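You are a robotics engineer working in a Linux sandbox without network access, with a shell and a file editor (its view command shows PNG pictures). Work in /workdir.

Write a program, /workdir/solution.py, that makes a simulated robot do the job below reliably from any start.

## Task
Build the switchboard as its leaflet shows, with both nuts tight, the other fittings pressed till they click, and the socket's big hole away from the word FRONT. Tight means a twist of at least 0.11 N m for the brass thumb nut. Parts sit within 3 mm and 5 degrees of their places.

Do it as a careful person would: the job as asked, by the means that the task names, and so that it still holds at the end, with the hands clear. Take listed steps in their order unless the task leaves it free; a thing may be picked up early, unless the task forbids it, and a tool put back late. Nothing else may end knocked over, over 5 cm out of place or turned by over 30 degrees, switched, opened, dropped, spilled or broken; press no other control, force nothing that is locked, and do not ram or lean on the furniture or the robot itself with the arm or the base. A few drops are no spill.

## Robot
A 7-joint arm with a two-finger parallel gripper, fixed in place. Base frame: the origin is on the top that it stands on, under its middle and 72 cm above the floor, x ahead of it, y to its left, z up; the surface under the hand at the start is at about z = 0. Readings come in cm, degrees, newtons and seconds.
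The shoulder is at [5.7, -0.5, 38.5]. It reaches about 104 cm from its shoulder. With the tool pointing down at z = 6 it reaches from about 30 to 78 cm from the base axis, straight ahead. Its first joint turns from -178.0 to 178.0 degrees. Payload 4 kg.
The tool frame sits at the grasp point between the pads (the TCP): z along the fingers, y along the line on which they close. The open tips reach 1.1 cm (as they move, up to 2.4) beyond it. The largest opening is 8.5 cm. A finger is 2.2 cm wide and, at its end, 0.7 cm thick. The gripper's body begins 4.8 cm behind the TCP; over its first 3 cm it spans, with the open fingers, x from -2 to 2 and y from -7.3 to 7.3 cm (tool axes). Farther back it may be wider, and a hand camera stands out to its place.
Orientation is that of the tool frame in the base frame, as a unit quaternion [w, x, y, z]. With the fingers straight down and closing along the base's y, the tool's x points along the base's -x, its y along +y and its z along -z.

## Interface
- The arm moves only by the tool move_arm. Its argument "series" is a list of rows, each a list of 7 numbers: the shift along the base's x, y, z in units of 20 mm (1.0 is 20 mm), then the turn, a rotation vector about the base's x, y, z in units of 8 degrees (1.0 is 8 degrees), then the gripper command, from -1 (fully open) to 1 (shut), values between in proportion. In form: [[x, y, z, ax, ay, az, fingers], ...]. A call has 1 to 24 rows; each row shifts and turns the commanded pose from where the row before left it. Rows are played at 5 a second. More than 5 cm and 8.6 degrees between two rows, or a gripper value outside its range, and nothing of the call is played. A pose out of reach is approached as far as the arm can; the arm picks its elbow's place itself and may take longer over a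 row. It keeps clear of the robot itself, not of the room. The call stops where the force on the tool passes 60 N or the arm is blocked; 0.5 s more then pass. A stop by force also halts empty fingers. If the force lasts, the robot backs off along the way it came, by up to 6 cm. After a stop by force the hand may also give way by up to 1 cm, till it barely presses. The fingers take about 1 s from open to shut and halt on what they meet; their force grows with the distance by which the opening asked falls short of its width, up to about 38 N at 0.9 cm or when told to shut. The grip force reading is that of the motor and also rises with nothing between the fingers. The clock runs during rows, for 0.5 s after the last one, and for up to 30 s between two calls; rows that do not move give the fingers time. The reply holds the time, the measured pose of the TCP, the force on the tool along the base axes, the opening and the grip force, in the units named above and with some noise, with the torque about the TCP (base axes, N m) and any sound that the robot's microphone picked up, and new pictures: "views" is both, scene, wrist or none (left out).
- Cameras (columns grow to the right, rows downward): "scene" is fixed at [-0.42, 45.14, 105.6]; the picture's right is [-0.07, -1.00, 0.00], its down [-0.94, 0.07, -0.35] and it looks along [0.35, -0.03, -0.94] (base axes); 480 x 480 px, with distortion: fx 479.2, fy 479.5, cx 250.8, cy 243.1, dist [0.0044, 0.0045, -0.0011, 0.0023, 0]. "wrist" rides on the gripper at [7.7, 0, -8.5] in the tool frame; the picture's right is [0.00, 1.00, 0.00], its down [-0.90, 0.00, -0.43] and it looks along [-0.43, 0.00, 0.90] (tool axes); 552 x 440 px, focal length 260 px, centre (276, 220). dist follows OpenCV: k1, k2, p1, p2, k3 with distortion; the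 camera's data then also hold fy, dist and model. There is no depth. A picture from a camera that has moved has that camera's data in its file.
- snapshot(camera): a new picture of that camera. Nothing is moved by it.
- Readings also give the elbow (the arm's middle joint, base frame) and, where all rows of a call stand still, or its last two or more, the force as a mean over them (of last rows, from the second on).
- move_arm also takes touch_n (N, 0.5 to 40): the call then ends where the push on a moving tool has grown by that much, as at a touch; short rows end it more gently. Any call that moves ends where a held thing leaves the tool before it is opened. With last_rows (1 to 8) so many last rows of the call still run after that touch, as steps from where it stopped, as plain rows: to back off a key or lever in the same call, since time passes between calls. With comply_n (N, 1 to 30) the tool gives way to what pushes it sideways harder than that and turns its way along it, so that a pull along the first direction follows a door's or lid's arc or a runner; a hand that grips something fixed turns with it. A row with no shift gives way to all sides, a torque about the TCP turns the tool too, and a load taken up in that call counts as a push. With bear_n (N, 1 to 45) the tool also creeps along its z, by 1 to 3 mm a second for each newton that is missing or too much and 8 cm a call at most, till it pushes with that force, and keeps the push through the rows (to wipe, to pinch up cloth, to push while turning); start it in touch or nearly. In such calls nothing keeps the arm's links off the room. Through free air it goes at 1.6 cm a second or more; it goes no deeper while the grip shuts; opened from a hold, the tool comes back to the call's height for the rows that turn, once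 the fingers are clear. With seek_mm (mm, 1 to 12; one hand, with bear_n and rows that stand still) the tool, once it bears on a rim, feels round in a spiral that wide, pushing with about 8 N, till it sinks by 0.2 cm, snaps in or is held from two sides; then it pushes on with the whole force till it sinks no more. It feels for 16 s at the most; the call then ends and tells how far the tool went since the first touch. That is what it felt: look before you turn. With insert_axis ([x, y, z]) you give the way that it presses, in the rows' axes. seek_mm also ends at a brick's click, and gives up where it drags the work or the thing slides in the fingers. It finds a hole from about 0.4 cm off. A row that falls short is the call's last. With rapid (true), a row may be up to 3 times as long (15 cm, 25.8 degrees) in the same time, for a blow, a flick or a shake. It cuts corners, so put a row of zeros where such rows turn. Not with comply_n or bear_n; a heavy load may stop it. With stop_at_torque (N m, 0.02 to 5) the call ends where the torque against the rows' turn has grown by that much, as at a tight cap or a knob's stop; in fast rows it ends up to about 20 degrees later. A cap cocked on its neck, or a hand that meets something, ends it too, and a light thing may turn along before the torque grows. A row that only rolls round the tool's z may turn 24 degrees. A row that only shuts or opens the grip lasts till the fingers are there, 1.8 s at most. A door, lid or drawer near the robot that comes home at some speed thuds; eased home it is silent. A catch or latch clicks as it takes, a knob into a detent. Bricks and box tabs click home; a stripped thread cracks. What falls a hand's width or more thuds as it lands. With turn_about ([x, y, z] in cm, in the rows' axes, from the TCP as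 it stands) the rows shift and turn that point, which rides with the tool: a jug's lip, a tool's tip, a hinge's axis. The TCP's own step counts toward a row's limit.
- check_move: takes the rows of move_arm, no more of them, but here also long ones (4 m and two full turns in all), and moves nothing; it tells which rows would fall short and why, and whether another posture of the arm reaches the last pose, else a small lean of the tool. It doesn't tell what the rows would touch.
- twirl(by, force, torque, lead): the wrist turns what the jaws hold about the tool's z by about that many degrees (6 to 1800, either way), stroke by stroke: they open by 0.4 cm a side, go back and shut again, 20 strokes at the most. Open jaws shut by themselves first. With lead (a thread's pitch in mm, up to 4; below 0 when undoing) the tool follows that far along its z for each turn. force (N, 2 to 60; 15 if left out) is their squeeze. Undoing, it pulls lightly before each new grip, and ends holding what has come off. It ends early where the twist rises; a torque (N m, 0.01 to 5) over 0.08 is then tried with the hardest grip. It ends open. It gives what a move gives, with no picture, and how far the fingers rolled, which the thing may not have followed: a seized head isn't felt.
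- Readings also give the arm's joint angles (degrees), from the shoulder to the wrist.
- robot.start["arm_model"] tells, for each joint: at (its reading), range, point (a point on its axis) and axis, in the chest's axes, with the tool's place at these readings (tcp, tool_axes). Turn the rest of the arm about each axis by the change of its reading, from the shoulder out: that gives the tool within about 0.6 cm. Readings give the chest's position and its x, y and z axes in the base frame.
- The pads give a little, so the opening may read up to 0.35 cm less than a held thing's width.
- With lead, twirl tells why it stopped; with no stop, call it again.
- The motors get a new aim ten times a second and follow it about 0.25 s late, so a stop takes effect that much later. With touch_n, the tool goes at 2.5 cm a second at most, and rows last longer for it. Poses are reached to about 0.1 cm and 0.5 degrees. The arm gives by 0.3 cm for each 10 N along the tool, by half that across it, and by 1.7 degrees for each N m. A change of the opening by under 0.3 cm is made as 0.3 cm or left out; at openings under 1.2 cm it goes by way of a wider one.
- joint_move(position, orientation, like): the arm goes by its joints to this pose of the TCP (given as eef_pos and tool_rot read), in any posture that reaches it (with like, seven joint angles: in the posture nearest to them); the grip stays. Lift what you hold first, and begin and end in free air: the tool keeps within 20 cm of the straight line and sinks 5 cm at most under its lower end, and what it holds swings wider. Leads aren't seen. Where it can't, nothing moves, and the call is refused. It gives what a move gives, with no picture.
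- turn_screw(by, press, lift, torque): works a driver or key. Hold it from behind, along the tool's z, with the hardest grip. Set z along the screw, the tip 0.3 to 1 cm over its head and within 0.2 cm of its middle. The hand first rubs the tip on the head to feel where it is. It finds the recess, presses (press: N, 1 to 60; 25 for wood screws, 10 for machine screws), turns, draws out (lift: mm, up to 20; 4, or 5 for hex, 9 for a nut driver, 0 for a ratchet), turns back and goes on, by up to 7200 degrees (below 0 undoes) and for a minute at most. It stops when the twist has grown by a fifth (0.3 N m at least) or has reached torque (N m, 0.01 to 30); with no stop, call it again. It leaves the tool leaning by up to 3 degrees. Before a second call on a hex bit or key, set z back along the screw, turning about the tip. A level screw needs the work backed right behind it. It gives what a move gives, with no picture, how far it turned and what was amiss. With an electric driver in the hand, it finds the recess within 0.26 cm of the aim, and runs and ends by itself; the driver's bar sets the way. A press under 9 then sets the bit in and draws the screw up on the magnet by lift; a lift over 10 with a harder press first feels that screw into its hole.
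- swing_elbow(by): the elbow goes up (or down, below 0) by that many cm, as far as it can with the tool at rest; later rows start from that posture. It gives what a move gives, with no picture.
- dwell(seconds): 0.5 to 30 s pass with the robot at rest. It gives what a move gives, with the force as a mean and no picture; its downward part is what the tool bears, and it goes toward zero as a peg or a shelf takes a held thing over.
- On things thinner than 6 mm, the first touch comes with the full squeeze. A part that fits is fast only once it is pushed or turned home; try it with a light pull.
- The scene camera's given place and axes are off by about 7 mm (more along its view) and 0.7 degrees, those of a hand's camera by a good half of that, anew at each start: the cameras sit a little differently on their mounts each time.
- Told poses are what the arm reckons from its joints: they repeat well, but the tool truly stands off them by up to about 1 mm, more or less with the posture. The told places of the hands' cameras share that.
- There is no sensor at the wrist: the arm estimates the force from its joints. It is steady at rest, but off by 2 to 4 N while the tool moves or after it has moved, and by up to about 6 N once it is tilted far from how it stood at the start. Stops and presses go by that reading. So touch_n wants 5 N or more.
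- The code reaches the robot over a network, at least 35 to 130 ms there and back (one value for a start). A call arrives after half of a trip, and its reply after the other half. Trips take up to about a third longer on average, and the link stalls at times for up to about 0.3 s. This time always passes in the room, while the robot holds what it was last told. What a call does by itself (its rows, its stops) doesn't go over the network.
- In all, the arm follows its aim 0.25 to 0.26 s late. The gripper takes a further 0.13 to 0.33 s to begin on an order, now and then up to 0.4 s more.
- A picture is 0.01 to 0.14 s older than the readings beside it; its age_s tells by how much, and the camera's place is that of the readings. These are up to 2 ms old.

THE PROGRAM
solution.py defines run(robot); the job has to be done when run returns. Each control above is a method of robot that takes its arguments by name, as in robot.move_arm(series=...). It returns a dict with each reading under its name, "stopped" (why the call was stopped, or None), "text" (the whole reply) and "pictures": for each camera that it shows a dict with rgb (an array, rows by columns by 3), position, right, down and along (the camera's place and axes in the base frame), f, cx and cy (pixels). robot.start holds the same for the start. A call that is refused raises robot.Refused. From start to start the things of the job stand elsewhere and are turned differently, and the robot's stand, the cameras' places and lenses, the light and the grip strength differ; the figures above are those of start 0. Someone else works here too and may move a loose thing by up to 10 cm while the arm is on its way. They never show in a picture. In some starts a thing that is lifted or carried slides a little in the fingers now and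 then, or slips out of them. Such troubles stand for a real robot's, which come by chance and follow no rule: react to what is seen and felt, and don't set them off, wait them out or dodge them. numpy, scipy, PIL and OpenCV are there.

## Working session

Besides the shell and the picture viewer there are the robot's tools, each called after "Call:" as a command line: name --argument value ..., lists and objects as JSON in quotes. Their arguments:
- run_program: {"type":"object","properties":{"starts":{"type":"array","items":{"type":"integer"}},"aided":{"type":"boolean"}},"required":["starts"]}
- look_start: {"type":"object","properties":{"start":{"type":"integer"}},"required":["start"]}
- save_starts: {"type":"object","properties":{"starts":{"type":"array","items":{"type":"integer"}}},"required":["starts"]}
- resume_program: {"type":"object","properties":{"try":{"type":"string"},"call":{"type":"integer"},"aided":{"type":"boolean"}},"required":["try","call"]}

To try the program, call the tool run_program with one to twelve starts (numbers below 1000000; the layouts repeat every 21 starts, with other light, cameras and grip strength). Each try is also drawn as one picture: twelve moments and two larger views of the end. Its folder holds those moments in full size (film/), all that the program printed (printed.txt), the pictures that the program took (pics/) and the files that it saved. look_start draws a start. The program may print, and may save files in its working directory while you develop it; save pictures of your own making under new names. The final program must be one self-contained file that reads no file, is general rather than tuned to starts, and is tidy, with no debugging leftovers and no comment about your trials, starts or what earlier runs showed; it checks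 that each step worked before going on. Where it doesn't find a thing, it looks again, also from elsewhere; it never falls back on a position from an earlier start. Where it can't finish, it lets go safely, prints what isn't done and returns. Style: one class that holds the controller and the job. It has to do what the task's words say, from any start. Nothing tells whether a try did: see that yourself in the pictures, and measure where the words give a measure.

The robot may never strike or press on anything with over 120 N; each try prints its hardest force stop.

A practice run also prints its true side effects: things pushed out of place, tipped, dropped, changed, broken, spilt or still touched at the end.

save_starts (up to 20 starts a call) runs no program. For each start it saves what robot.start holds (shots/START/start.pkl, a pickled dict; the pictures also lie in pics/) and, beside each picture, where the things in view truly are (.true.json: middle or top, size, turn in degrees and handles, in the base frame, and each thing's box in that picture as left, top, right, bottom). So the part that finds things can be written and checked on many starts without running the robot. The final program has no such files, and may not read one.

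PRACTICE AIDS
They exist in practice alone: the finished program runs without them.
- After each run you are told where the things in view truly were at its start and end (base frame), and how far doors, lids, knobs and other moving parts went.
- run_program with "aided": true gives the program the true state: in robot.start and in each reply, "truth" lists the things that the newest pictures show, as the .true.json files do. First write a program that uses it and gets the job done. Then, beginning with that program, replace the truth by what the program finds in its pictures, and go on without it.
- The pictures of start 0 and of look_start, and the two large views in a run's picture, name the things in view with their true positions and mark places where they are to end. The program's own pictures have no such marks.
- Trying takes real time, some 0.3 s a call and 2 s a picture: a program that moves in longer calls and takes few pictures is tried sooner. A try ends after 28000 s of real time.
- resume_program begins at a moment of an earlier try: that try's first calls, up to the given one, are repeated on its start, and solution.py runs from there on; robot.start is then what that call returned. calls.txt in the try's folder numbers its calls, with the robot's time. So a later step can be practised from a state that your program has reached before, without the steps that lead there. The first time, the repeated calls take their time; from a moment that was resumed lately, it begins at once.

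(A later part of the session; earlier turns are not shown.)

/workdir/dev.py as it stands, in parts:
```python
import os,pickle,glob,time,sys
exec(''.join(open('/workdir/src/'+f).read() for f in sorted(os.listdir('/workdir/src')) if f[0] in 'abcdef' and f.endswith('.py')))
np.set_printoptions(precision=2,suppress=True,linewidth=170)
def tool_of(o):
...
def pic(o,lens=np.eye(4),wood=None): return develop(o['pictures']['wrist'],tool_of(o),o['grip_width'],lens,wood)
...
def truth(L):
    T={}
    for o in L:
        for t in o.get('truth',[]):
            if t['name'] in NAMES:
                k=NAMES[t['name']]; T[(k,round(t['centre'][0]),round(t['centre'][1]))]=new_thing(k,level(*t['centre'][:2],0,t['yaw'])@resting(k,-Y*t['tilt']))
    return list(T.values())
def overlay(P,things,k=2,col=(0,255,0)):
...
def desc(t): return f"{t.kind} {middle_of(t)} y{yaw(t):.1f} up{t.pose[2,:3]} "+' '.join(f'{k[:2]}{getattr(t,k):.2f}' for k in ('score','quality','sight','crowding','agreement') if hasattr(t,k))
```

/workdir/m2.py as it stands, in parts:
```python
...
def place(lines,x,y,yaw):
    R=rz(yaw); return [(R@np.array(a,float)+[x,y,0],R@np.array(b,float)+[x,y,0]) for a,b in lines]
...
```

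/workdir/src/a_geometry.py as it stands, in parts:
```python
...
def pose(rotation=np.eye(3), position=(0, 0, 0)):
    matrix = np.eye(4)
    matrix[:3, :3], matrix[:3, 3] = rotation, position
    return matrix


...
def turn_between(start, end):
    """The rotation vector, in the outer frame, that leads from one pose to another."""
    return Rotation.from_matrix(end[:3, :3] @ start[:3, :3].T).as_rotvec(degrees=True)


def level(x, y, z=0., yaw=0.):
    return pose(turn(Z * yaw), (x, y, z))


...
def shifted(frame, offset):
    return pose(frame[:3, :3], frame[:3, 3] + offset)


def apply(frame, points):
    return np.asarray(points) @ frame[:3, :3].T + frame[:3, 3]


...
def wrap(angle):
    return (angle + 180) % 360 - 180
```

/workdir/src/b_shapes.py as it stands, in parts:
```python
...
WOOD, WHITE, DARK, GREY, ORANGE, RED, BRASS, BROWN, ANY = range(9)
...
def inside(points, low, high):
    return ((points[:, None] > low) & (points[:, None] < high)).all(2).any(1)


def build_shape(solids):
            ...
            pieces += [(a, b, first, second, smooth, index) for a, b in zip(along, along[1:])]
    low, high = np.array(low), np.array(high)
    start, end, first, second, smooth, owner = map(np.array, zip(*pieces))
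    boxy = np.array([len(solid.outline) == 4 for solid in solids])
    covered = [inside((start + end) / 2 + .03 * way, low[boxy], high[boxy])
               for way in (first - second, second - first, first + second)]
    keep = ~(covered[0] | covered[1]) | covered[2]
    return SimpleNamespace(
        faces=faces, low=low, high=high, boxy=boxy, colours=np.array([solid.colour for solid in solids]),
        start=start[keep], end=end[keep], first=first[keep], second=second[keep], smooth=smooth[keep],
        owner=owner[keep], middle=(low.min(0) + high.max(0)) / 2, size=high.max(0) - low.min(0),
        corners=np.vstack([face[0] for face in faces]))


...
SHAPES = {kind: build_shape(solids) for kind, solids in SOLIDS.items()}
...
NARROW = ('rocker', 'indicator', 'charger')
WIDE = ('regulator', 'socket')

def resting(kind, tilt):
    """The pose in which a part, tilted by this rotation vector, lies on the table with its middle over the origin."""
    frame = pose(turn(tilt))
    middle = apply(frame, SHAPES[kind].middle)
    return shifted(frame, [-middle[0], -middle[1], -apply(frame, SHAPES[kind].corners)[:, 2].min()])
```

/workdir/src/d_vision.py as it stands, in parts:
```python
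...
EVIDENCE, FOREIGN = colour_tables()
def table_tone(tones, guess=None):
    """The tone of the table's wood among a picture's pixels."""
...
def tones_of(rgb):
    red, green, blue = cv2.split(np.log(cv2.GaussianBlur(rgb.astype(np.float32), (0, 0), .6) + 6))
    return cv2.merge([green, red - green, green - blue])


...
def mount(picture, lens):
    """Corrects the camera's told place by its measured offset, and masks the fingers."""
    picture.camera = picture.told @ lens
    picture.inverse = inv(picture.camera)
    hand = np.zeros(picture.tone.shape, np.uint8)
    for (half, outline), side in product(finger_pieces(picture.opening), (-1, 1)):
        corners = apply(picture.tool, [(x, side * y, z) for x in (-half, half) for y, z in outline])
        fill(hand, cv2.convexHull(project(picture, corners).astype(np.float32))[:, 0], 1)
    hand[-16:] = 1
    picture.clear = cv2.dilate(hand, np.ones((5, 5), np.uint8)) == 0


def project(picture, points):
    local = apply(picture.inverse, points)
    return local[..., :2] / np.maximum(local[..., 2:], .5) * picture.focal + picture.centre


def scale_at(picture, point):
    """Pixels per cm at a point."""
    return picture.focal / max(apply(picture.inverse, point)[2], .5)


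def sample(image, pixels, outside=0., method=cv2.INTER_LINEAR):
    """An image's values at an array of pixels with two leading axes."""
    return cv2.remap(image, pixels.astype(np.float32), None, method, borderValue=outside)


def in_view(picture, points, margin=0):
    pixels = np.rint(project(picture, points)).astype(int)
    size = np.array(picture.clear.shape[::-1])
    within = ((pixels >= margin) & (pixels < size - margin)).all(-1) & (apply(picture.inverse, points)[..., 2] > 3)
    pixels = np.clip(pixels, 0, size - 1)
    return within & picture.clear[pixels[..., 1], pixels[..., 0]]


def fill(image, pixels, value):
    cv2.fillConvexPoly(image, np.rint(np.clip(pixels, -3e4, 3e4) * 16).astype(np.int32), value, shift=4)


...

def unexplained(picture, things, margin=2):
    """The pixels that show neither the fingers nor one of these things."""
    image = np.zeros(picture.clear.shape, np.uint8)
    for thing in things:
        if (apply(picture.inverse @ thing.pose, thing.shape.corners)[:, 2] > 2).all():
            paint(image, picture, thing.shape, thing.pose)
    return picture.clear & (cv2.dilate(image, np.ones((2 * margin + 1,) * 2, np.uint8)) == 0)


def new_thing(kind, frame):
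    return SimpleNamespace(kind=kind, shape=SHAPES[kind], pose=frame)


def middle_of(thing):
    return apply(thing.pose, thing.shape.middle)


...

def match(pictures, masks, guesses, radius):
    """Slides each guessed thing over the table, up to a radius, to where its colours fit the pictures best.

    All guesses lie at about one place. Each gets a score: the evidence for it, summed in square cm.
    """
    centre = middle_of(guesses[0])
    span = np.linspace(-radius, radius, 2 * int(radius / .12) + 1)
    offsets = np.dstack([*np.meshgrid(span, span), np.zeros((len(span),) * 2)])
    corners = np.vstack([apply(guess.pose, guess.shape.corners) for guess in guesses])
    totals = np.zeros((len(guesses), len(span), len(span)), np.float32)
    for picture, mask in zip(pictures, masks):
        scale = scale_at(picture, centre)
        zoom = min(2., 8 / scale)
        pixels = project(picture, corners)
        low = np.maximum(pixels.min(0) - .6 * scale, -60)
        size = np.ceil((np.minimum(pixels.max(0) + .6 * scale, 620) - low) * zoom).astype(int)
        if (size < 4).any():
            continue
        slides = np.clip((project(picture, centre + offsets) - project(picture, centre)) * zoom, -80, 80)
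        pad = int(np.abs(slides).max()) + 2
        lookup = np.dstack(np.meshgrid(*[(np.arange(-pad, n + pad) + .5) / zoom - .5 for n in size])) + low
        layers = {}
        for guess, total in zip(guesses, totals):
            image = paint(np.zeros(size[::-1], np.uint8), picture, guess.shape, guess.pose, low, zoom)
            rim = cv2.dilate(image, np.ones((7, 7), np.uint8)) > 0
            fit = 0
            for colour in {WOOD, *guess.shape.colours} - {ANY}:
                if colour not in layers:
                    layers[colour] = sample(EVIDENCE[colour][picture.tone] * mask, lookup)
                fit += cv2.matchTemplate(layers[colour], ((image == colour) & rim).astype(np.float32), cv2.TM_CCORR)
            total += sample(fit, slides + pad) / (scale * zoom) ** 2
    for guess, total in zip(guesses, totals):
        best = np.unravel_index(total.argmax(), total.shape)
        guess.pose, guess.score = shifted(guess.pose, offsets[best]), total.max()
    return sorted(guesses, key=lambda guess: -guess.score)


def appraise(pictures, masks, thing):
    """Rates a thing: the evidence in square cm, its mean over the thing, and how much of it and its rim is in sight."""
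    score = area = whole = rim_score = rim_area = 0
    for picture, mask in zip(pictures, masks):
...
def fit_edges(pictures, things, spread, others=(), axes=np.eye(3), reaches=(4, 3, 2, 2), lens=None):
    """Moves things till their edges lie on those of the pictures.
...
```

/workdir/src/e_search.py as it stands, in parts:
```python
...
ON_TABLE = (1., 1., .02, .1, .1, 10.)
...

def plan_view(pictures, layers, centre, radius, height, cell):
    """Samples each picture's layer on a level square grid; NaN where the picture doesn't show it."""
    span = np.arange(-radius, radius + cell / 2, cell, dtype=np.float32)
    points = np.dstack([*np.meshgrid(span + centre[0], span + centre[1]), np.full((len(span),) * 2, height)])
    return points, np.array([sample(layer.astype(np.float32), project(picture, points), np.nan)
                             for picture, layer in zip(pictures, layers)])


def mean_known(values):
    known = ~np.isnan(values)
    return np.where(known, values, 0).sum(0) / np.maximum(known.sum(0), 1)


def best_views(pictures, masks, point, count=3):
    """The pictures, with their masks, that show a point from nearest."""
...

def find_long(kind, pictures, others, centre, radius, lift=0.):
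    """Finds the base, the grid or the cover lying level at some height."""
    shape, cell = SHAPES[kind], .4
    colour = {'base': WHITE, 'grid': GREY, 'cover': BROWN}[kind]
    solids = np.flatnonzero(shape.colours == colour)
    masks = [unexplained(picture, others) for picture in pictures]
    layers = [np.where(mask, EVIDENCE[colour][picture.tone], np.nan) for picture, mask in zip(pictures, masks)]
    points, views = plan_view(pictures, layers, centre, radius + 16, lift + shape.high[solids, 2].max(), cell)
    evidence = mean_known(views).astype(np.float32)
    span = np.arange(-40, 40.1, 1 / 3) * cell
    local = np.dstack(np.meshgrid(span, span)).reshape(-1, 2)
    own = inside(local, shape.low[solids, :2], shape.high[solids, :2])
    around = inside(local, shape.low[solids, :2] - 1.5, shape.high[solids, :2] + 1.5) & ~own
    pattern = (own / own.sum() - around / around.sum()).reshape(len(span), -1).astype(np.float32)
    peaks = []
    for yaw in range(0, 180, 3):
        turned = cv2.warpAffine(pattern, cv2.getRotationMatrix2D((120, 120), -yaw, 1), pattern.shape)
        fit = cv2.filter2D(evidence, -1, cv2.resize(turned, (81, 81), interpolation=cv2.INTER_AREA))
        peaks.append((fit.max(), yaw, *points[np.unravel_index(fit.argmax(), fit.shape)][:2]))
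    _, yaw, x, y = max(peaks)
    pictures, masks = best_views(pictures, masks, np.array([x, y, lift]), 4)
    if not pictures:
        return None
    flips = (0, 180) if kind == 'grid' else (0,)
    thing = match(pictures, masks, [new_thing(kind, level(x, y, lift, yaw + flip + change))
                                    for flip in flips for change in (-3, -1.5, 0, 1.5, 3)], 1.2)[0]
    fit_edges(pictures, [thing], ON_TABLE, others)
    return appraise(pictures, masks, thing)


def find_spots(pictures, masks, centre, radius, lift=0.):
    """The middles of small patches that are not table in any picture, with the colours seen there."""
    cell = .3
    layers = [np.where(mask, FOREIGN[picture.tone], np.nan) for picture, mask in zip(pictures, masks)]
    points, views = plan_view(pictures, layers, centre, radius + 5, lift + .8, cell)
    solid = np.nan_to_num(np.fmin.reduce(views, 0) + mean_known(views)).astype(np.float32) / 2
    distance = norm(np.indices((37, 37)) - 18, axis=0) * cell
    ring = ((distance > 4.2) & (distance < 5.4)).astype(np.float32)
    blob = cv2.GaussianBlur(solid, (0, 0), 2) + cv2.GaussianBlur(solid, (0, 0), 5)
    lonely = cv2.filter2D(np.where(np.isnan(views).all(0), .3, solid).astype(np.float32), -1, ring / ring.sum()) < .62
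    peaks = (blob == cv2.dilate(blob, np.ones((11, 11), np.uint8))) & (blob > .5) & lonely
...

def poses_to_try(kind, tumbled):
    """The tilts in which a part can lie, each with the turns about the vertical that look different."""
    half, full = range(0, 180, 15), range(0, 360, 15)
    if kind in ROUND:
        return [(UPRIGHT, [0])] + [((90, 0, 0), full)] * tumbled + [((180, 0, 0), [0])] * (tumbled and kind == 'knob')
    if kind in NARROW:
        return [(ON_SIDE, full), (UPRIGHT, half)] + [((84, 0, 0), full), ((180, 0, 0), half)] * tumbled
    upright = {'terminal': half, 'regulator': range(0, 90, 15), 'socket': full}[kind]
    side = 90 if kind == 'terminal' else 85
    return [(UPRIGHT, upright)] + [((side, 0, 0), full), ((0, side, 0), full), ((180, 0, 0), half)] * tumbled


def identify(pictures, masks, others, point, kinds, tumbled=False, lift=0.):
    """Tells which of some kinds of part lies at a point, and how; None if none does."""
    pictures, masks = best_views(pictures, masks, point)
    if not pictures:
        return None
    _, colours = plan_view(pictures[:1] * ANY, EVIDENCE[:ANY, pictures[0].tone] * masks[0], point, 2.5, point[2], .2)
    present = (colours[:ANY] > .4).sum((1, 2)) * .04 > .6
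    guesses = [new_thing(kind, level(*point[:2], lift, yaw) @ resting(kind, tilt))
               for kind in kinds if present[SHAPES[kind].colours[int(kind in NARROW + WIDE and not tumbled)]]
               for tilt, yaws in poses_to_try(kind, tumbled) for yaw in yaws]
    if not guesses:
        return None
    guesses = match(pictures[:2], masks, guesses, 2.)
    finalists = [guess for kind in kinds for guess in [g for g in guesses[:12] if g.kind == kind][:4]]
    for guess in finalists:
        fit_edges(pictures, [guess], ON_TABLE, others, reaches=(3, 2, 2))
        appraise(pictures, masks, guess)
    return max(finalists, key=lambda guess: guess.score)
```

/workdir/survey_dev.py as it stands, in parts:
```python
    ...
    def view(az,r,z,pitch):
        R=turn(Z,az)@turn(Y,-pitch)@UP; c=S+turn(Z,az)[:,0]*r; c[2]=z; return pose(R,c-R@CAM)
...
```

View /workdir/v/a.png

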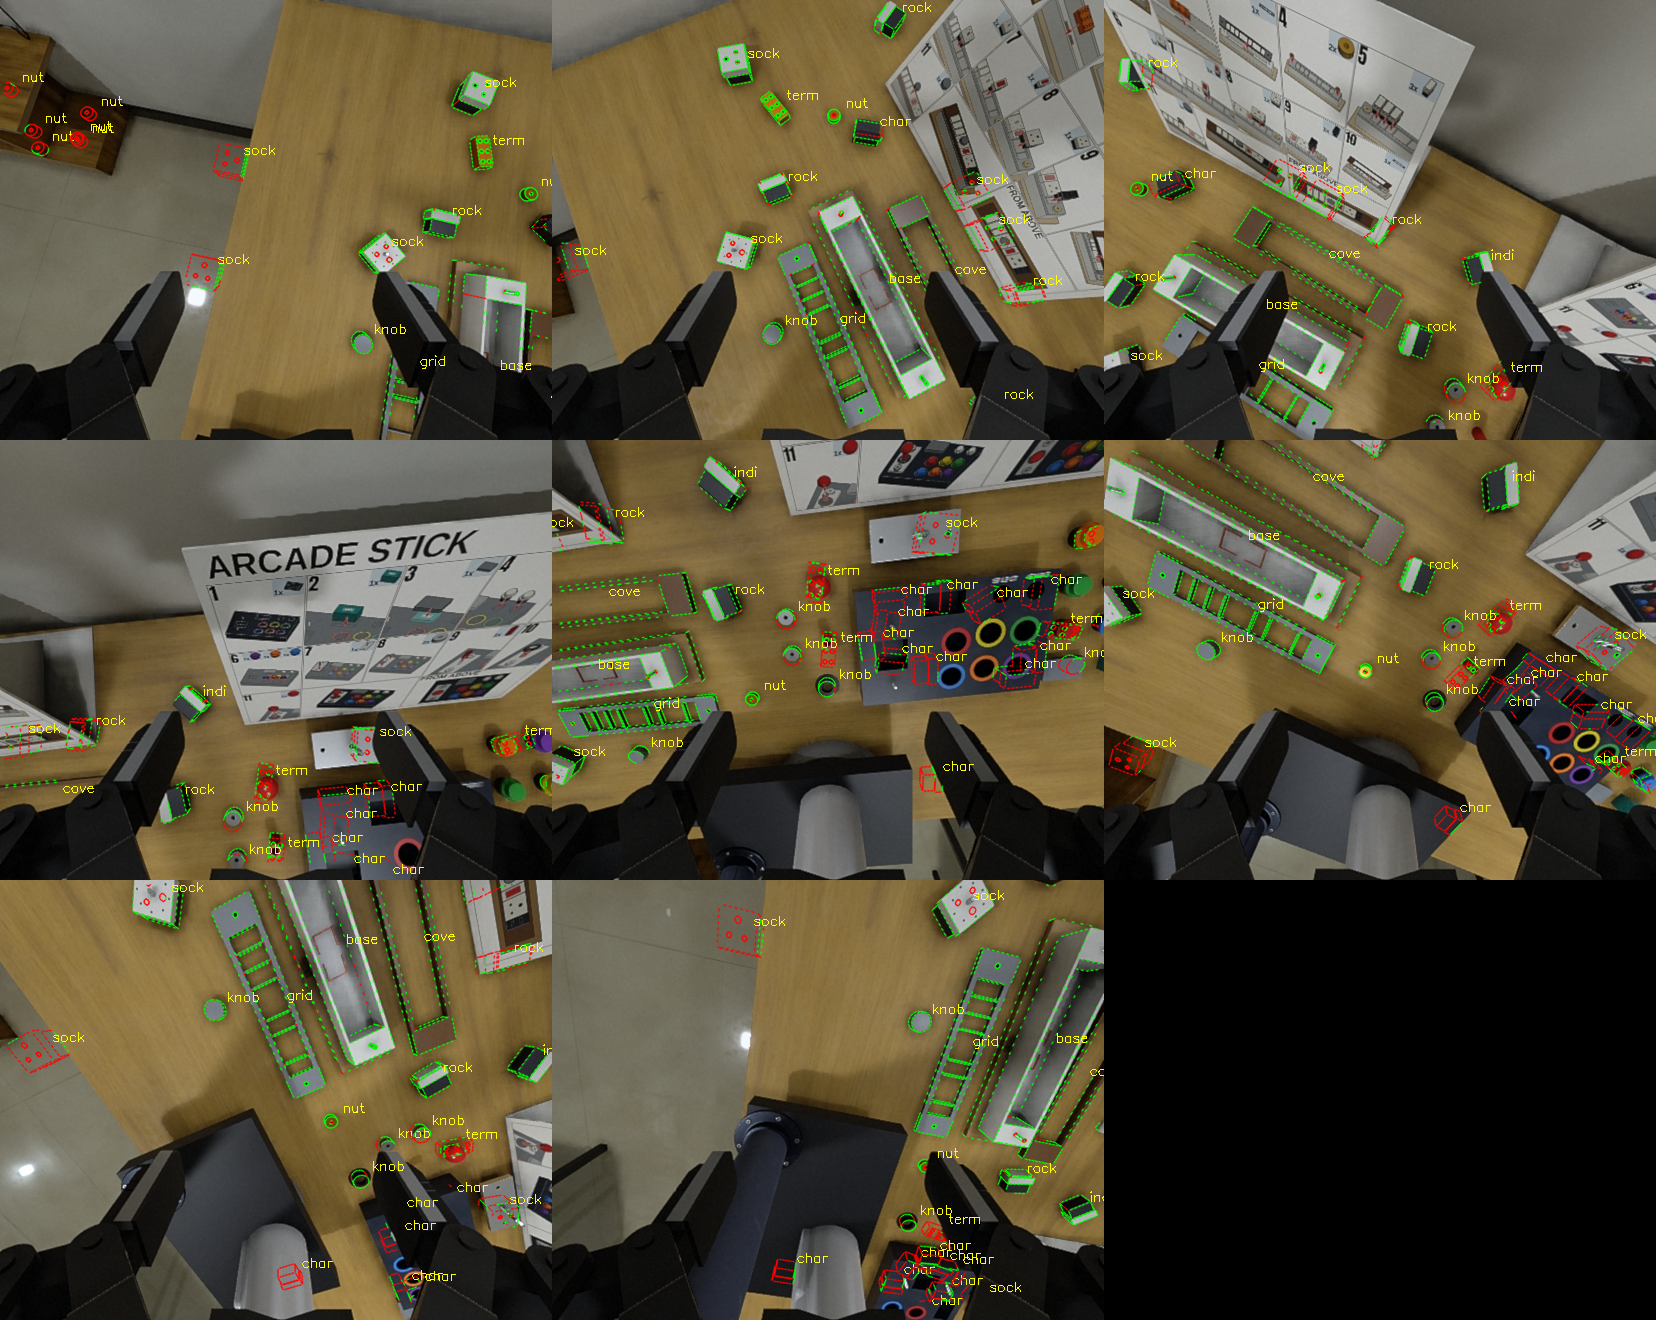

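```bash
cd /workdir; python3 - <<'EOF'
s=open('src/b_shapes.py').read()
s=s.replace("""        faces=faces, low=low,""","""        normals=np.array([face[1] for face in faces]), face_owner=np.array([face[2] for face in faces]),
        face_start=np.cumsum([0] + [len(face[0]) for face in faces]), low=low,""")
open('src/b_shapes.py','w').write(s)
s=open('src/d_vision.py').read()
a=s.index('def fill(');b=s.index('def unexplained')
s=s[:a]+'''def subpixels(pixels):
    return np.rint(np.clip(pixels, -3e4, 3e4) * 16).astype(np.int32)


def paint(image, picture, thing, origin=(0, 0), zoom=1.):
    """Draws a thing's colour numbers into an image whose corner lies at a pixel of the picture."""
    shape = thing.shape
    eye = (picture.camera[:3, 3] - thing.pose[:3, 3]) @ thing.pose[:3, :3]
    depth = np.maximum(shape.low[:, 2] - eye[2], eye[2] - shape.high[:, 2])[shape.face_owner]
    pixels = subpixels((project(picture, apply(thing.pose, shape.corners)) - origin + .5) * zoom - .5)
    facing = ((eye - shape.corners[shape.face_start[:-1]]) * shape.normals).sum(1) > 0
    order = np.lexsort((shape.normals[:, 2], -depth))
    for face in order[facing[order]]:
        cv2.fillConvexPoly(image, pixels[shape.face_start[face]:shape.face_start[face + 1]],
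                           int(shape.colours[shape.face_owner[face]]), shift=4)
    return image


def window(picture, things, margin, zoom):
    """A magnified window on some things: its corner in the picture and, for each of its pixels, the picture's pixel."""
    pixels = project(picture, np.vstack([apply(thing.pose, thing.shape.corners) for thing in things]))
    low = np.clip(pixels.min(0) - margin, -60, 600)
    size = np.ceil((np.clip(pixels.max(0) + margin, low + 2, 620) - low) * zoom).astype(int)
    return low, np.dstack(np.meshgrid(*[(np.arange(n) + .5) / zoom - .5 for n in size])) + low


'''+s[b:]
s=s.replace("fill(hand, cv2.convexHull(project(picture, corners).astype(np.float32))[:, 0], 1)","cv2.fillConvexPoly(hand, cv2.convexHull(subpixels(project(picture, corners))), 1, shift=4)")
s=s.replace("paint(image, picture, thing.shape, thing.pose)\n    return picture.clear","paint(image, picture, thing)\n    return picture.clear")
a=s.index('def match(');b=s.index('# ----',a)
s=s[:a]+'''def match(pictures, masks, guesses, radius):
    """Slides each guessed thing over the table, up to a radius, to where its colours fit the pictures best.

    All guesses lie at about one place. They come back best first.
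    """
    centre = middle_of(guesses[0])
    span = np.linspace(-radius, radius, 2 * int(radius / .24) + 1)
    offsets = np.array([(x, y, 0) for x in span for y in span if np.hypot(x, y) < 1.1 * radius])
    totals = np.zeros((len(guesses), len(offsets)), np.float32)
    for picture, mask in zip(pictures, masks):
        scale = scale_at(picture, centre)
        zoom = 5 / scale
        low, lookup = window(picture, guesses[::len(guesses) // 12 + 1], .8 * scale, zoom)
        images = np.array([paint(np.zeros(lookup.shape[:2], np.uint8), picture, guess, low, zoom) for guess in guesses])
        near = np.array([cv2.dilate(image, np.ones((5, 5), np.uint8)) > 0 for image in images])
        slides = project(picture, centre + offsets) - project(picture, centre)
        for colour in range(ANY):
            chosen = (images == colour) & near
            used = chosen.any(0)
            if used.any():
                patches = sample(EVIDENCE[colour][picture.tone] * mask, lookup[used] + slides[:, None])
                totals += chosen[:, used].astype(np.float32) @ patches.T
    for guess, total in zip(guesses, totals):
        guess.pose, guess.score = shifted(guess.pose, offsets[total.argmax()]), total.max()
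    return sorted(guesses, key=lambda guess: -guess.score)


def appraise(pictures, masks, thing):
    """Rates how well a thing's colours fit the pictures.

    score: the evidence in square cm; quality: its mean over the thing; sight: the share of the
    thing in view; crowding: the share of its surroundings that is neither table nor explained.
    """
    score = area = whole = rim_score = rim_area = 0
    for picture, mask in zip(pictures, masks):
        scale = scale_at(picture, middle_of(thing))
        low, lookup = window(picture, [thing], .6 * scale, 12 / scale)
        image = paint(np.zeros(lookup.shape[:2], np.uint8), picture, thing, low, 12 / scale)
        tone = sample(picture.tone.astype(np.float32), lookup, method=cv2.INTER_NEAREST).astype(int)
        shown = sample(mask.astype(np.uint8), lookup, method=cv2.INTER_NEAREST) > 0
        rim = (cv2.dilate(image, np.ones((11, 11), np.uint8)) > 0) & (image == 0) & shown
        own = (image > 0) & (image != ANY)
        score += EVIDENCE[image[own & shown], tone[own & shown]].sum()
        area += (own & shown).sum()
        whole += own.sum()
        rim_score += FOREIGN[tone[rim]].sum()
        rim_area += rim.sum()
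    thing.score, thing.quality = (score - .6 * rim_score) / 144 / len(pictures), score / (area + 1)
    thing.sight, thing.crowding = area / (whole + 1), rim_score / (rim_area + 1)
    return thing


def brightness(picture, points):
    """The log brightness at some points; NaN at those out of view."""
    values = sample(picture.rgb, project(picture, points)[None])[0, :, 1]
    return np.where(in_view(picture, points), np.log(values + 6.), np.nan)


'''+s[b:]
open('src/d_vision.py','w').write(s)
s=open('src/e_search.py').read()
a=s.index('def find_long(');b=s.index('def poses_to_try')
s=s[:a]+'''def find_long(kind, pictures, others, centre, radius, lift=0.):
    """Finds the base, the grid or the cover lying level at some height."""
    shape, cell = SHAPES[kind], .5
    colour = {'base': WHITE, 'grid': GREY, 'cover': BROWN}[kind]
    solids = np.flatnonzero(shape.colours == colour)
    masks = [unexplained(picture, others) for picture in pictures]
    layers = [np.where(mask, EVIDENCE[colour][picture.tone], np.nan) for picture, mask in zip(pictures, masks)]
    points, views = plan_view(pictures, layers, centre, radius + 16, lift + shape.high[solids, 2].max(), cell)
    evidence = mean_known(views).astype(np.float32)
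    span = np.arange(-32, 32.1, 1 / 3) * cell
    local = np.dstack(np.meshgrid(span, span)).reshape(-1, 2)
    own = inside(local, shape.low[solids, :2] - 1e-3, shape.high[solids, :2] + 1e-3)
    around = inside(local, shape.low[solids, :2] - 1.5, shape.high[solids, :2] + 1.5) & ~own
    pattern = (own / own.sum() - around / around.sum()).reshape(len(span), -1).astype(np.float32)
    peaks = []
    for yaw in range(0, 180, 4):
        turned = cv2.warpAffine(pattern, cv2.getRotationMatrix2D((96, 96), -yaw, 1), pattern.shape)
        fit = cv2.matchTemplate(evidence, cv2.blur(turned, (3, 3))[::3, ::3].copy(), cv2.TM_CCORR)
        peaks.append((fit.max(), yaw, *points[32:, 32:][np.unravel_index(fit.argmax(), fit.shape)][:2]))
    _, yaw, x, y = max(peaks)
    pictures, masks = best_views(pictures, masks, np.array([x, y, lift]), 4)
    if not pictures:
        return None
    flips = (0, 180) if kind == 'grid' else (0,)
    thing = match(pictures, masks, [new_thing(kind, level(x, y, lift, yaw + flip + change))
                                    for flip in flips for change in (-3, -1.5, 0, 1.5, 3)], 1.2)[0]
    fit_edges(pictures, [thing], ON_TABLE, others)
    return appraise(pictures, masks, thing)


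def find_spots(pictures, masks, centre, radius, lift=0.):
    """The middles of small patches that are not table in any picture and have table round them."""
    cell = .3
    layers = [np.where(mask, FOREIGN[picture.tone], np.nan) for picture, mask in zip(pictures, masks)]
    points, views = plan_view(pictures, layers, centre, radius + 6, lift + .8, cell)
    least = np.fmin.reduce(views, 0)
    solid = np.nan_to_num(least + mean_known(views)).astype(np.float32) / 2
    distance = norm(np.indices((37, 37)) - 18, axis=0) * cell
    ring = ((distance > 4.2) & (distance < 5.4)).astype(np.float32)
    blob = cv2.GaussianBlur(solid, (0, 0), 2) + cv2.GaussianBlur(solid, (0, 0), 5)
    bare = cv2.filter2D(np.where(np.isnan(least), .5, 1 - least).astype(np.float32), -1, ring / ring.sum())
    peaks = (blob == cv2.dilate(blob, np.ones((11, 11), np.uint8))) & (blob > .5) & (bare > .5)
    return [point for point in points[peaks] if norm(point[:2] - centre[:2]) <= radius]


'''+s[b:]
a=s.index('def identify(')
s=s[:a]+'''def read_face(pictures, thing):
    """Tells an upright socket, and which way it faces, from the regulator by its three holes."""
    holes = np.array([(0, 1.1, 3.6), (-.95, -.7, 3.6), (.95, -.7, 3.6)])
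    face = np.array([(x, y, 3.6) for x in np.linspace(-1.8, 1.8, 7) for y in np.linspace(-1.8, 1.8, 7)])
    turns = [thing.pose @ level(0, 0, 0, yaw) for yaw in (0, 90, 180, 270)]
    plain = [np.median(np.nan_to_num(brightness(picture, apply(thing.pose, face)), nan=5)) for picture in pictures]
    depth = [mean_known(np.array([tone - brightness(picture, apply(frame, holes))
                                  for picture, tone in zip(pictures, plain)])).min() for frame in turns]
    if max(depth) > .3:
        return new_thing('socket', turns[int(np.argmax(depth))])
    return new_thing('regulator', thing.pose)


def identify(pictures, masks, others, point, kinds, tumbled=False, lift=0.):
    """Tells which of some kinds of part lies at a point, and how; None if none does."""
    pictures, masks = best_views(pictures, masks, point)
    if not pictures:
        return None
    _, (tones,) = plan_view(pictures[:1], [np.where(masks[0], pictures[0].tone, 0)], point, 2.6, point[2], .2,
                            cv2.INTER_NEAREST)
    present = (EVIDENCE[:, np.nan_to_num(tones).astype(int)] > .4).sum((1, 2)) * .04 > .6
    guesses = [new_thing(kind, level(*point[:2], lift, yaw) @ resting(kind, tilt))
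               for kind in kinds if present[SHAPES[kind].colours[int(kind in NARROW + WIDE and not tumbled)]]
               for tilt, yaws in poses_to_try(kind, tumbled) for yaw in yaws]
    if not guesses:
        return None
    guesses = match(pictures[:2], masks, guesses, 2.)
    if appraise(pictures, masks, guesses[0]).quality < .1 or guesses[0].crowding > .5:
        return None
    finalists = []
    for guess in guesses[:16]:
        if len(finalists) < 5 and not any(guess.kind == other.kind and norm(guess.pose[:3, 2] - other.pose[:3, 2]) < .4
                                          for other in finalists):
            finalists.append(guess)
    for index, guess in enumerate(finalists):
        fit_edges(pictures, [guess], ON_TABLE, others, reaches=(3, 2, 2))
        if guess.kind in WIDE and guess.pose[2, 2] > .9:
            guess = finalists[index] = read_face(pictures, guess)
            fit_edges(pictures, [guess], ON_TABLE, others, reaches=(2,))
        appraise(pictures, masks, guess)
    return max(finalists, key=lambda guess: guess.score * (guess.agreement + 1.))

'''
s=s.replace('''def plan_view(pictures, layers, centre, radius, height, cell):''','''def plan_view(pictures, layers, centre, radius, height, cell, method=cv2.INTER_LINEAR):''')
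s=s.replace("project(picture, points), np.nan)","project(picture, points), np.nan, method)")
open('src/e_search.py','w').write(s)
s=open('src/b_shapes.py').read()
s=s.replace("def resting(kind, tilt):","@lru_cache(None)\ndef resting(kind, tilt):")
open('src/b_shapes.py','w').write(s)
s=open('dev.py').read().replace("resting(k,-Y*t['tilt'])","resting(k,(0,-t['tilt'],0))").replace("import os,pickle,glob,time,sys","import os,pickle,glob,time,sys\nos.environ['OPENBLAS_NUM_THREADS']='1'").replace("np.set_print","cv2.setNumThreads(1)\nnp.set_print")
open('dev.py','w').write(s)
EOF
python3 -m cProfile -s tottime t2.py 42 | head -60
```

```text
== 42 times [0.41 2.24 1.06 0.74 9.82] 41 lens [-0.18 -0.08  0.43] [ 0.06  0.   -0.16]
   base [29.44 35.33  3.73] y91.7 up[-0. -0.  1.] sc174.45 qu0.87 si0.92 cr0.20 ag0.79 <- base 0.17 -180
   grid [20.   32.28  0.45] y-90.2 up[-0. -0.  1.] sc57.43 qu0.68 si1.00 cr0.26 ag0.76 <- grid 0.14 0
   cover [39.93 31.61  0.66] y89.7 up[-0. -0.  1.] sc27.33 qu0.45 si0.71 cr0.13 ag0.78 <- cover 0.20 -180
   nut [ 34.45 -46.33   0.45] y-0.0 up[ 0. -0.  1.] sc2.28 qu0.83 si0.56 cr0.47 ag0.46 FALSE
   terminal [ 41.3  -41.55   0.75] y99.9 up[ 0. -0.  1.] sc3.30 qu0.36 si0.78 cr0.42 ag0.34 FALSE
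   knob [28.4   3.63  0.75] y1.0 up[-0. -0.  1.] sc0.84 qu0.13 si0.80 cr0.01 ag0.37 FALSE
   indicator [52.64  8.91  1.13] y-46.5 up[-1.    0.    0.05] sc16.82 qu0.81 si0.94 cr0.10 ag0.72 <- indicator 0.19 -0
   nut [21.27 11.85  0.45] y-0.3 up[-0. -0.  1.] sc2.94 qu0.70 si1.00 cr0.01 ag0.48 <- nut 0.14 -52
   rocker [38.07 12.52  1.14] y100.3 up[-1.    0.    0.05] sc17.41 qu0.86 si1.00 cr0.07 ag0.64 <- rocker 0.14 -0
   rocker [49.62 25.67  1.91] y80.1 up[0. 0. 1.] sc6.79 qu0.48 si1.00 cr0.40 ag0.30 FALSE
   knob [12.07 35.53  0.75] y8.5 up[ 0. -0.  1.] sc6.18 qu0.78 si1.00 cr0.05 ag0.63 <- knob 0.13 -148
   regulator [12.28 49.57  2.34] y50.8 up[0. 0. 1.] sc22.20 qu0.83 si0.94 cr0.09 ag0.54 <- regulator 0.14 0
   rocker [21.42 56.61  1.13] y88.9 up[-1.    0.    0.05] sc17.14 qu0.74 si0.98 cr0.05 ag0.63 <- rocker 0.18 -1
   nut [-49.8   58.03   0.45] y-0.0 up[-0.  0.  1.] sc3.54 qu0.86 si1.00 cr0.39 ag0.12 FALSE
   nut [-41.65  58.36   0.45] y-0.0 up[-0. -0.  1.] sc3.38 qu0.83 si1.00 cr0.31 ag0.08 FALSE
   charger [39.51 59.41  1.13] y-123.9 up[-1.    0.    0.05] sc11.58 qu0.51 si1.00 cr0.01 ag0.60 <- charger 0.19 -1
   nut [-41.56  58.38   0.45] y-0.0 up[-0. -0.  1.] sc3.39 qu0.83 si1.00 cr0.30 ag0.08 FALSE
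   nut [-41.42  63.24   0.45] y0.0 up[ 0. -0.  1.] sc3.18 qu0.75 si1.00 cr0.24 ag0.02 FALSE
   nut [35.78 64.78  0.45] y-0.4 up[0. 0. 1.] sc3.71 qu0.72 si1.00 cr0.01 ag0.51 <- nut 0.23 -4
   nut [-56.44  64.71   0.45] y-0.1 up[ 0. -0.  1.] sc4.01 qu0.79 si1.00 cr0.18 ag0.12 FALSE
   terminal [26.9  70.24  0.75] y105.1 up[ 0. -0.  1.] sc14.63 qu0.88 si1.00 cr0.10 ag0.52 <- terminal 0.20 180
   rocker [52.54 77.21  1.13] y122.2 up[-1.    0.    0.05] sc9.62 qu0.43 si1.00 cr0.28 ag0.57 <- rocker 0.18 -0
   socket [23.71 79.82  1.79] y77.5 up[0. 0. 1.] sc27.73 qu0.77 si1.00 cr0.05 ag0.55 <- socket 0.19 -0
         1816544 function calls (1800113 primitive calls) in 18.880 seconds

   Ordered by: internal time

   ncalls  tottime  percall  cumtime  percall filename:lineno(function)
       43    3.173    0.074    6.415    0.149 <string>:360(match)
     1580    1.403    0.001    1.403    0.001 {remap}
    45708    1.075    0.000    1.092    0.000 <string>:55(apply)
     6276    0.928    0.000    1.949    0.000 <string>:422(hidden)
      749    0.896    0.001    4.127    0.006 <string>:436(find_edges)
    45273    0.895    0.000    0.895    0.000 {method 'reduce' of 'numpy.ufunc' objects}
     6215    0.834    0.000    1.796    0.000 <string>:317(paint)
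    12769    0.806    0.000    1.342    0.000 <string>:290(project)
    41762    0.570    0.000    0.570    0.000 {method 'astype' of 'numpy.ndarray' objects}
      135    0.463    0.003    0.463    0.003 {matchTemplate}
       62    0.453    0.007    4.398    0.071 <string>:478(fit_edges)
    88/85    0.437    0.005    0.457    0.005 {built-in method _imp.create_dynamic}
        8    0.380    0.047    1.852    0.231 dev.py:17(overlay)
    54819    0.293    0.000    0.293    0.000 {fillConvexPoly}
    10041    0.242    0.000    0.273    0.000 _methods.py:98(_clip)
        1    0.237    0.237    0.237    0.237 {imwrite}
      967    0.229    0.000    0.229    0.000 {method 'read' of '_io.BufferedReader' objects}
     7728    0.218    0.000    0.421    0.000 _linalg.py:557(inv)
     5288    0.204    0.000    0.266    0.000 _index_tricks_impl.py:344(__getitem__)
        1    0.182    0.182    0.246    0.246 <string>:222(colour_tables)
     3448    0.166    0.000    0.513    0.000 numeric.py:1556(cross)
      488    0.141    0.000    0.141    0.000 {built-in method marshal.loads}
     6216    0.134    0.000    0.134    0.000 {dilate}
    20836    0.125    0.000    0.185    0.000 numeric.py:1420(normalize_axis_tuple)
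       41    0.119    0.003    9.812    0.239 <string>:623(identify)
       39    0.103    0.003    0.162    0.004 <string>:99(inside)
      313    0.098    0.000    0.298    0.001 <string>:331(window)
     3854    0.093    0.000    0.093    0.000 {Rodrigues}
        8    0.091    0.011    0.404    0.051 <string>:262(develop)
     1181    0.089    0.000    0.270    0.000 <string>:305(in_view)
     6311    0.088    0.000    0.225    0.000 <string>:313(subpixels)
```

```bash
cd /workdir; cat > t2.py <<'EOF'
from dev import *
def conf(t): return min(t.quality,.6)+t.agreement-t.crowding
for st in sys.argv[1:]:
    f=glob.glob(f'runs/00[789]_start{st}/log.pkl')[0]
    L=pickle.load(open(f,'rb')); T=truth(L); t0=time.time()
    wood=table_tone(np.vstack([tones_of(o['pictures']['wrist']['rgb'])[::2,::2] for o in L[1:9]]))
    P=[pic(o,wood=wood) for o in L[1:9]]; t1=time.time()
    things=[]
    for k in LONG:
        things.append(find_long(k,P,things,np.array([25,10,0]),60))
    lens=fit_edges(P,things,ON_TABLE,lens=np.eye(4),reaches=(5,4,3,2,2))
    for p in P: mount(p,lens)
    masks=[unexplained(p,things) for p in P]
    S=find_spots(P,masks,np.array([6,0,0]),95)
    big=list(things)
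    for s in S:
        t=identify(P,masks,big,s,[k for k in SHAPES if k not in LONG])
        if t: things.append(t)
    print('==',st,'time %.1f'%(time.time()-t0),len(S),len(T),'lens',lens[:3,3],turn_between(np.eye(4),lens)); good=[]
    for t in things:
        u=min(T,key=lambda u:norm(middle_of(u)-middle_of(t))); d=norm(middle_of(u)-middle_of(t)); e=wrap(yaw(u)-yaw(t))
        sym={'nut':1,'knob':1,'base':180,'cover':180,'terminal':180,'regulator':90}.get(u.kind,360); e=(e+sym/2)%sym-sym/2
        if d<2.5:
            bad=u.kind!=t.kind or d>.45 or abs(e)>4
            if bad or conf(t)<.8: print('  ','BAD' if bad else 'low',desc(t),f'<- {u.kind} {d:.2f} {e:.0f}')
            if not bad: good.append((t.kind,t.pose))
        elif conf(t)>.65: print('   FALSE',desc(t))
    for u in T:
        if min(norm(middle_of(u)-middle_of(t)) for t in things)>2.5: print('   MISSED',desc(u))
    pickle.dump((f,lens,wood,good),open(f'v/fit{st}.pkl','wb'))
    ims=[overlay(p,things,1) for p in P]+[P[0].rgb*0]
    cv2.imwrite(f'v/s{st}.png',np.vstack([np.hstack(ims[i:i+3]) for i in (0,3,6)]))
EOF
(python3 t2.py 1 23 3 4 5 6 7 8 9 10 > v/o1.txt 2>&1 &  python3 t2.py 11 12 13 15 16 17 18 19 20 42 > v/o2.txt 2>&1; wait); cat v/o1.txt v/o2.txt
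```

```text
== 1 time 12.0 34 14 lens [-0.3   0.1   0.16] [-0.34  0.12  0.09]
   low nut [13.21 12.01  0.45] y-0.3 up[-0. -0.  1.] sc-0.01 qu0.22 si1.00 cr0.35 ag0.36 <- nut 0.21 0
== 23 time 9.0 29 14 lens [-0.04  0.03 -1.29] [ 0.17 -0.35 -0.12]
== 3 time 9.8 31 14 lens [ 0.19 -0.22  0.75] [-0.14 -0.42 -0.2 ]
== 4 time 10.0 38 14 lens [ 0.4  -0.36 -1.41] [-0.02 -0.32  0.2 ]
   FALSE terminal [ 42.67 -51.31   0.75] y15.6 up[-0. -0.  1.] sc3.88 qu0.84 si0.26 cr0.26 ag0.52
== 5 time 11.3 28 14 lens [0.02 0.74 0.43] [-0.03  0.01  0.17]
   FALSE charger [8.24 4.07 1.13] y26.9 up[-1.   -0.    0.05] sc7.73 qu0.86 si0.37 cr0.23 ag0.30
== 6 time 9.4 25 14 lens [0.28 0.24 0.18] [-0.24 -0.25 -0.68]
   FALSE rocker [ 38.53 -19.04   1.13] y90.8 up[-1.   -0.    0.05] sc6.68 qu0.99 si0.27 cr0.32 ag0.57
   FALSE charger [10.59  3.58  1.13] y71.6 up[-1.   -0.    0.05] sc2.25 qu0.80 si0.11 cr0.11 ag0.55
   low regulator [25.73 54.28  2.35] y70.7 up[0. 0. 1.] sc19.84 qu0.78 si1.00 cr0.22 ag0.35 <- regulator 0.11 -1
   MISSED nut [19.9   4.2   0.45] y-17.0 up[0. 0. 1.] 
== 7 time 9.3 29 14 lens [-0.2   0.11  0.22] [-0.02 -0.04  0.46]
== 8 time 13.1 41 14 lens [ 0.12 -0.08 -1.01] [ 0.17  0.21 -0.27]
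   FALSE rocker [-13.54 -57.17   1.13] y-29.7 up[-1.    0.    0.05] sc5.88 qu0.81 si0.30 cr0.33 ag0.42
== 9 time 11.2 26 14 lens [ 0.27  0.11 -0.37] [-0.22 -0.36  0.24]
   BAD rocker [38.12  5.27  1.13] y-93.1 up[-1.    0.    0.05] sc17.15 qu0.82 si1.00 cr0.11 ag0.55 <- indicator 0.11 0
   MISSED base [24.9 38.4  3.7] y-89.0 up[0. 0. 1.] 
== 10 time 13.8 34 14 lens [ 0.15 -0.04  0.42] [0.39 0.33 0.03]
== 11 time 10.6 29 14 lens [ 0.11 -0.2   0.42] [-0.16 -0.42  0.24]
   FALSE rocker [27.35  2.67  1.13] y-29.6 up[-1.    0.    0.05] sc2.78 qu0.43 si0.26 cr0.06 ag0.44
   BAD rocker [48.74 10.01  1.13] y-109.5 up[-1.   -0.    0.05] sc16.02 qu0.76 si1.00 cr0.07 ag0.62 <- indicator 0.17 0
   FALSE charger [-5.1  15.87  1.13] y-88.6 up[-1.   -0.    0.05] sc0.73 qu0.35 si0.09 cr0.06 ag0.48
   FALSE nut [-63.1   52.81   0.45] y0.1 up[-0.  0.  1.] sc2.61 qu0.63 si1.00 cr0.27 ag0.35
== 12 time 10.2 29 14 lens [-0.1   0.08  0.03] [ 0.03 -0.23  0.14]
   BAD rocker [ 20.39 -22.02   1.13] y-96.7 up[-1.   -0.    0.05] sc12.38 qu0.63 si0.90 cr0.08 ag0.54 <- indicator 0.14 -0
== 13 time 10.2 36 14 lens [-0.21  0.26 -0.06] [ 0.05 -0.13  0.07]
   low nut [16.07 18.74  0.45] y-0.1 up[ 0. -0.  1.] sc1.15 qu0.39 si0.95 cr0.18 ag0.42 <- nut 0.05 0
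== 15 time 11.1 42 14 lens [-0.11  0.17  0.29] [0.05 0.08 0.22]
   FALSE nut [ 34.15 -41.87   0.45] y-0.0 up[0. 0. 1.] sc1.37 qu0.75 si0.43 cr0.31 ag0.44
== 16 time 11.6 34 14 lens [-0.29  0.03 -0.17] [ 0.21  0.49 -0.09]
   FALSE charger [8.95 4.23 1.8 ] y28.8 up[-0. -0.  1.] sc3.16 qu0.89 si0.15 cr0.12 ag0.22
   FALSE charger [22.9   8.35  1.8 ] y14.6 up[0. 0. 1.] sc4.49 qu0.60 si0.43 cr0.13 ag0.27
   FALSE charger [ 8.25 12.68  1.13] y10.0 up[-1.   -0.    0.05] sc9.97 qu0.88 si0.49 cr0.30 ag0.41
   BAD rocker [50.65 27.13  1.13] y-17.4 up[-1.    0.    0.05] sc14.40 qu0.73 si0.99 cr0.07 ag0.58 <- indicator 0.09 0
== 17 time 9.8 36 14 lens [ 0.31 -0.02 -0.78] [-0.22  0.15  0.01]
   FALSE terminal [-45.8  -34.88   0.75] y119.5 up[-0. -0.  1.] sc4.19 qu0.80 si0.28 cr0.26 ag0.36
   FALSE rocker [-48.22  18.65   1.13] y-89.7 up[-1.   -0.    0.05] sc11.21 qu0.78 si0.53 cr0.15 ag0.34
== 18 time 11.4 41 14 lens [0.01 0.42 0.25] [-0.34  0.24  0.19]
   FALSE knob [ 16.97 -41.86   0.75] y-0.1 up[-0.  0.  1.] sc1.80 qu0.55 si0.39 cr0.18 ag0.32
== 19 time 13.8 42 14 lens [-0.29  0.17 -0.17] [ 0.14 -0.06  0.4 ]
   BAD rocker [35.72 12.04  1.13] y-168.8 up[-1.    0.    0.05] sc15.41 qu0.77 si1.00 cr0.07 ag0.61 <- indicator 0.08 -0
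   low regulator [50.85 72.87  2.35] y15.0 up[0. 0. 1.] sc19.78 qu0.61 si1.00 cr0.28 ag0.43 <- regulator 0.16 0
   MISSED base [30.3 35.   3.7] y-90.0 up[0. 0. 1.] 
   MISSED nut [19.4  20.9   0.45] y139.0 up[0. 0. 1.] 
== 20 time 12.7 36 14 lens [ 0.14 -0.13  0.2 ] [-0.13  0.09 -0.38]
   FALSE rocker [-13.61 -53.12   1.13] y-0.1 up[-1.   -0.    0.05] sc2.59 qu0.72 si0.13 cr0.01 ag0.49
   low socket [51.64 61.63  1.8 ] y121.6 up[ 0. -0.  1.] sc20.60 qu0.65 si1.00 cr0.33 ag0.51 <- socket 0.07 0
== 42 time 13.7 41 14 lens [-0.18 -0.08  0.43] [ 0.06  0.   -0.16]
   low rocker [52.54 77.21  1.13] y122.2 up[-1.    0.    0.05] sc9.62 qu0.43 si1.00 cr0.28 ag0.57 <- rocker 0.18 -0
```

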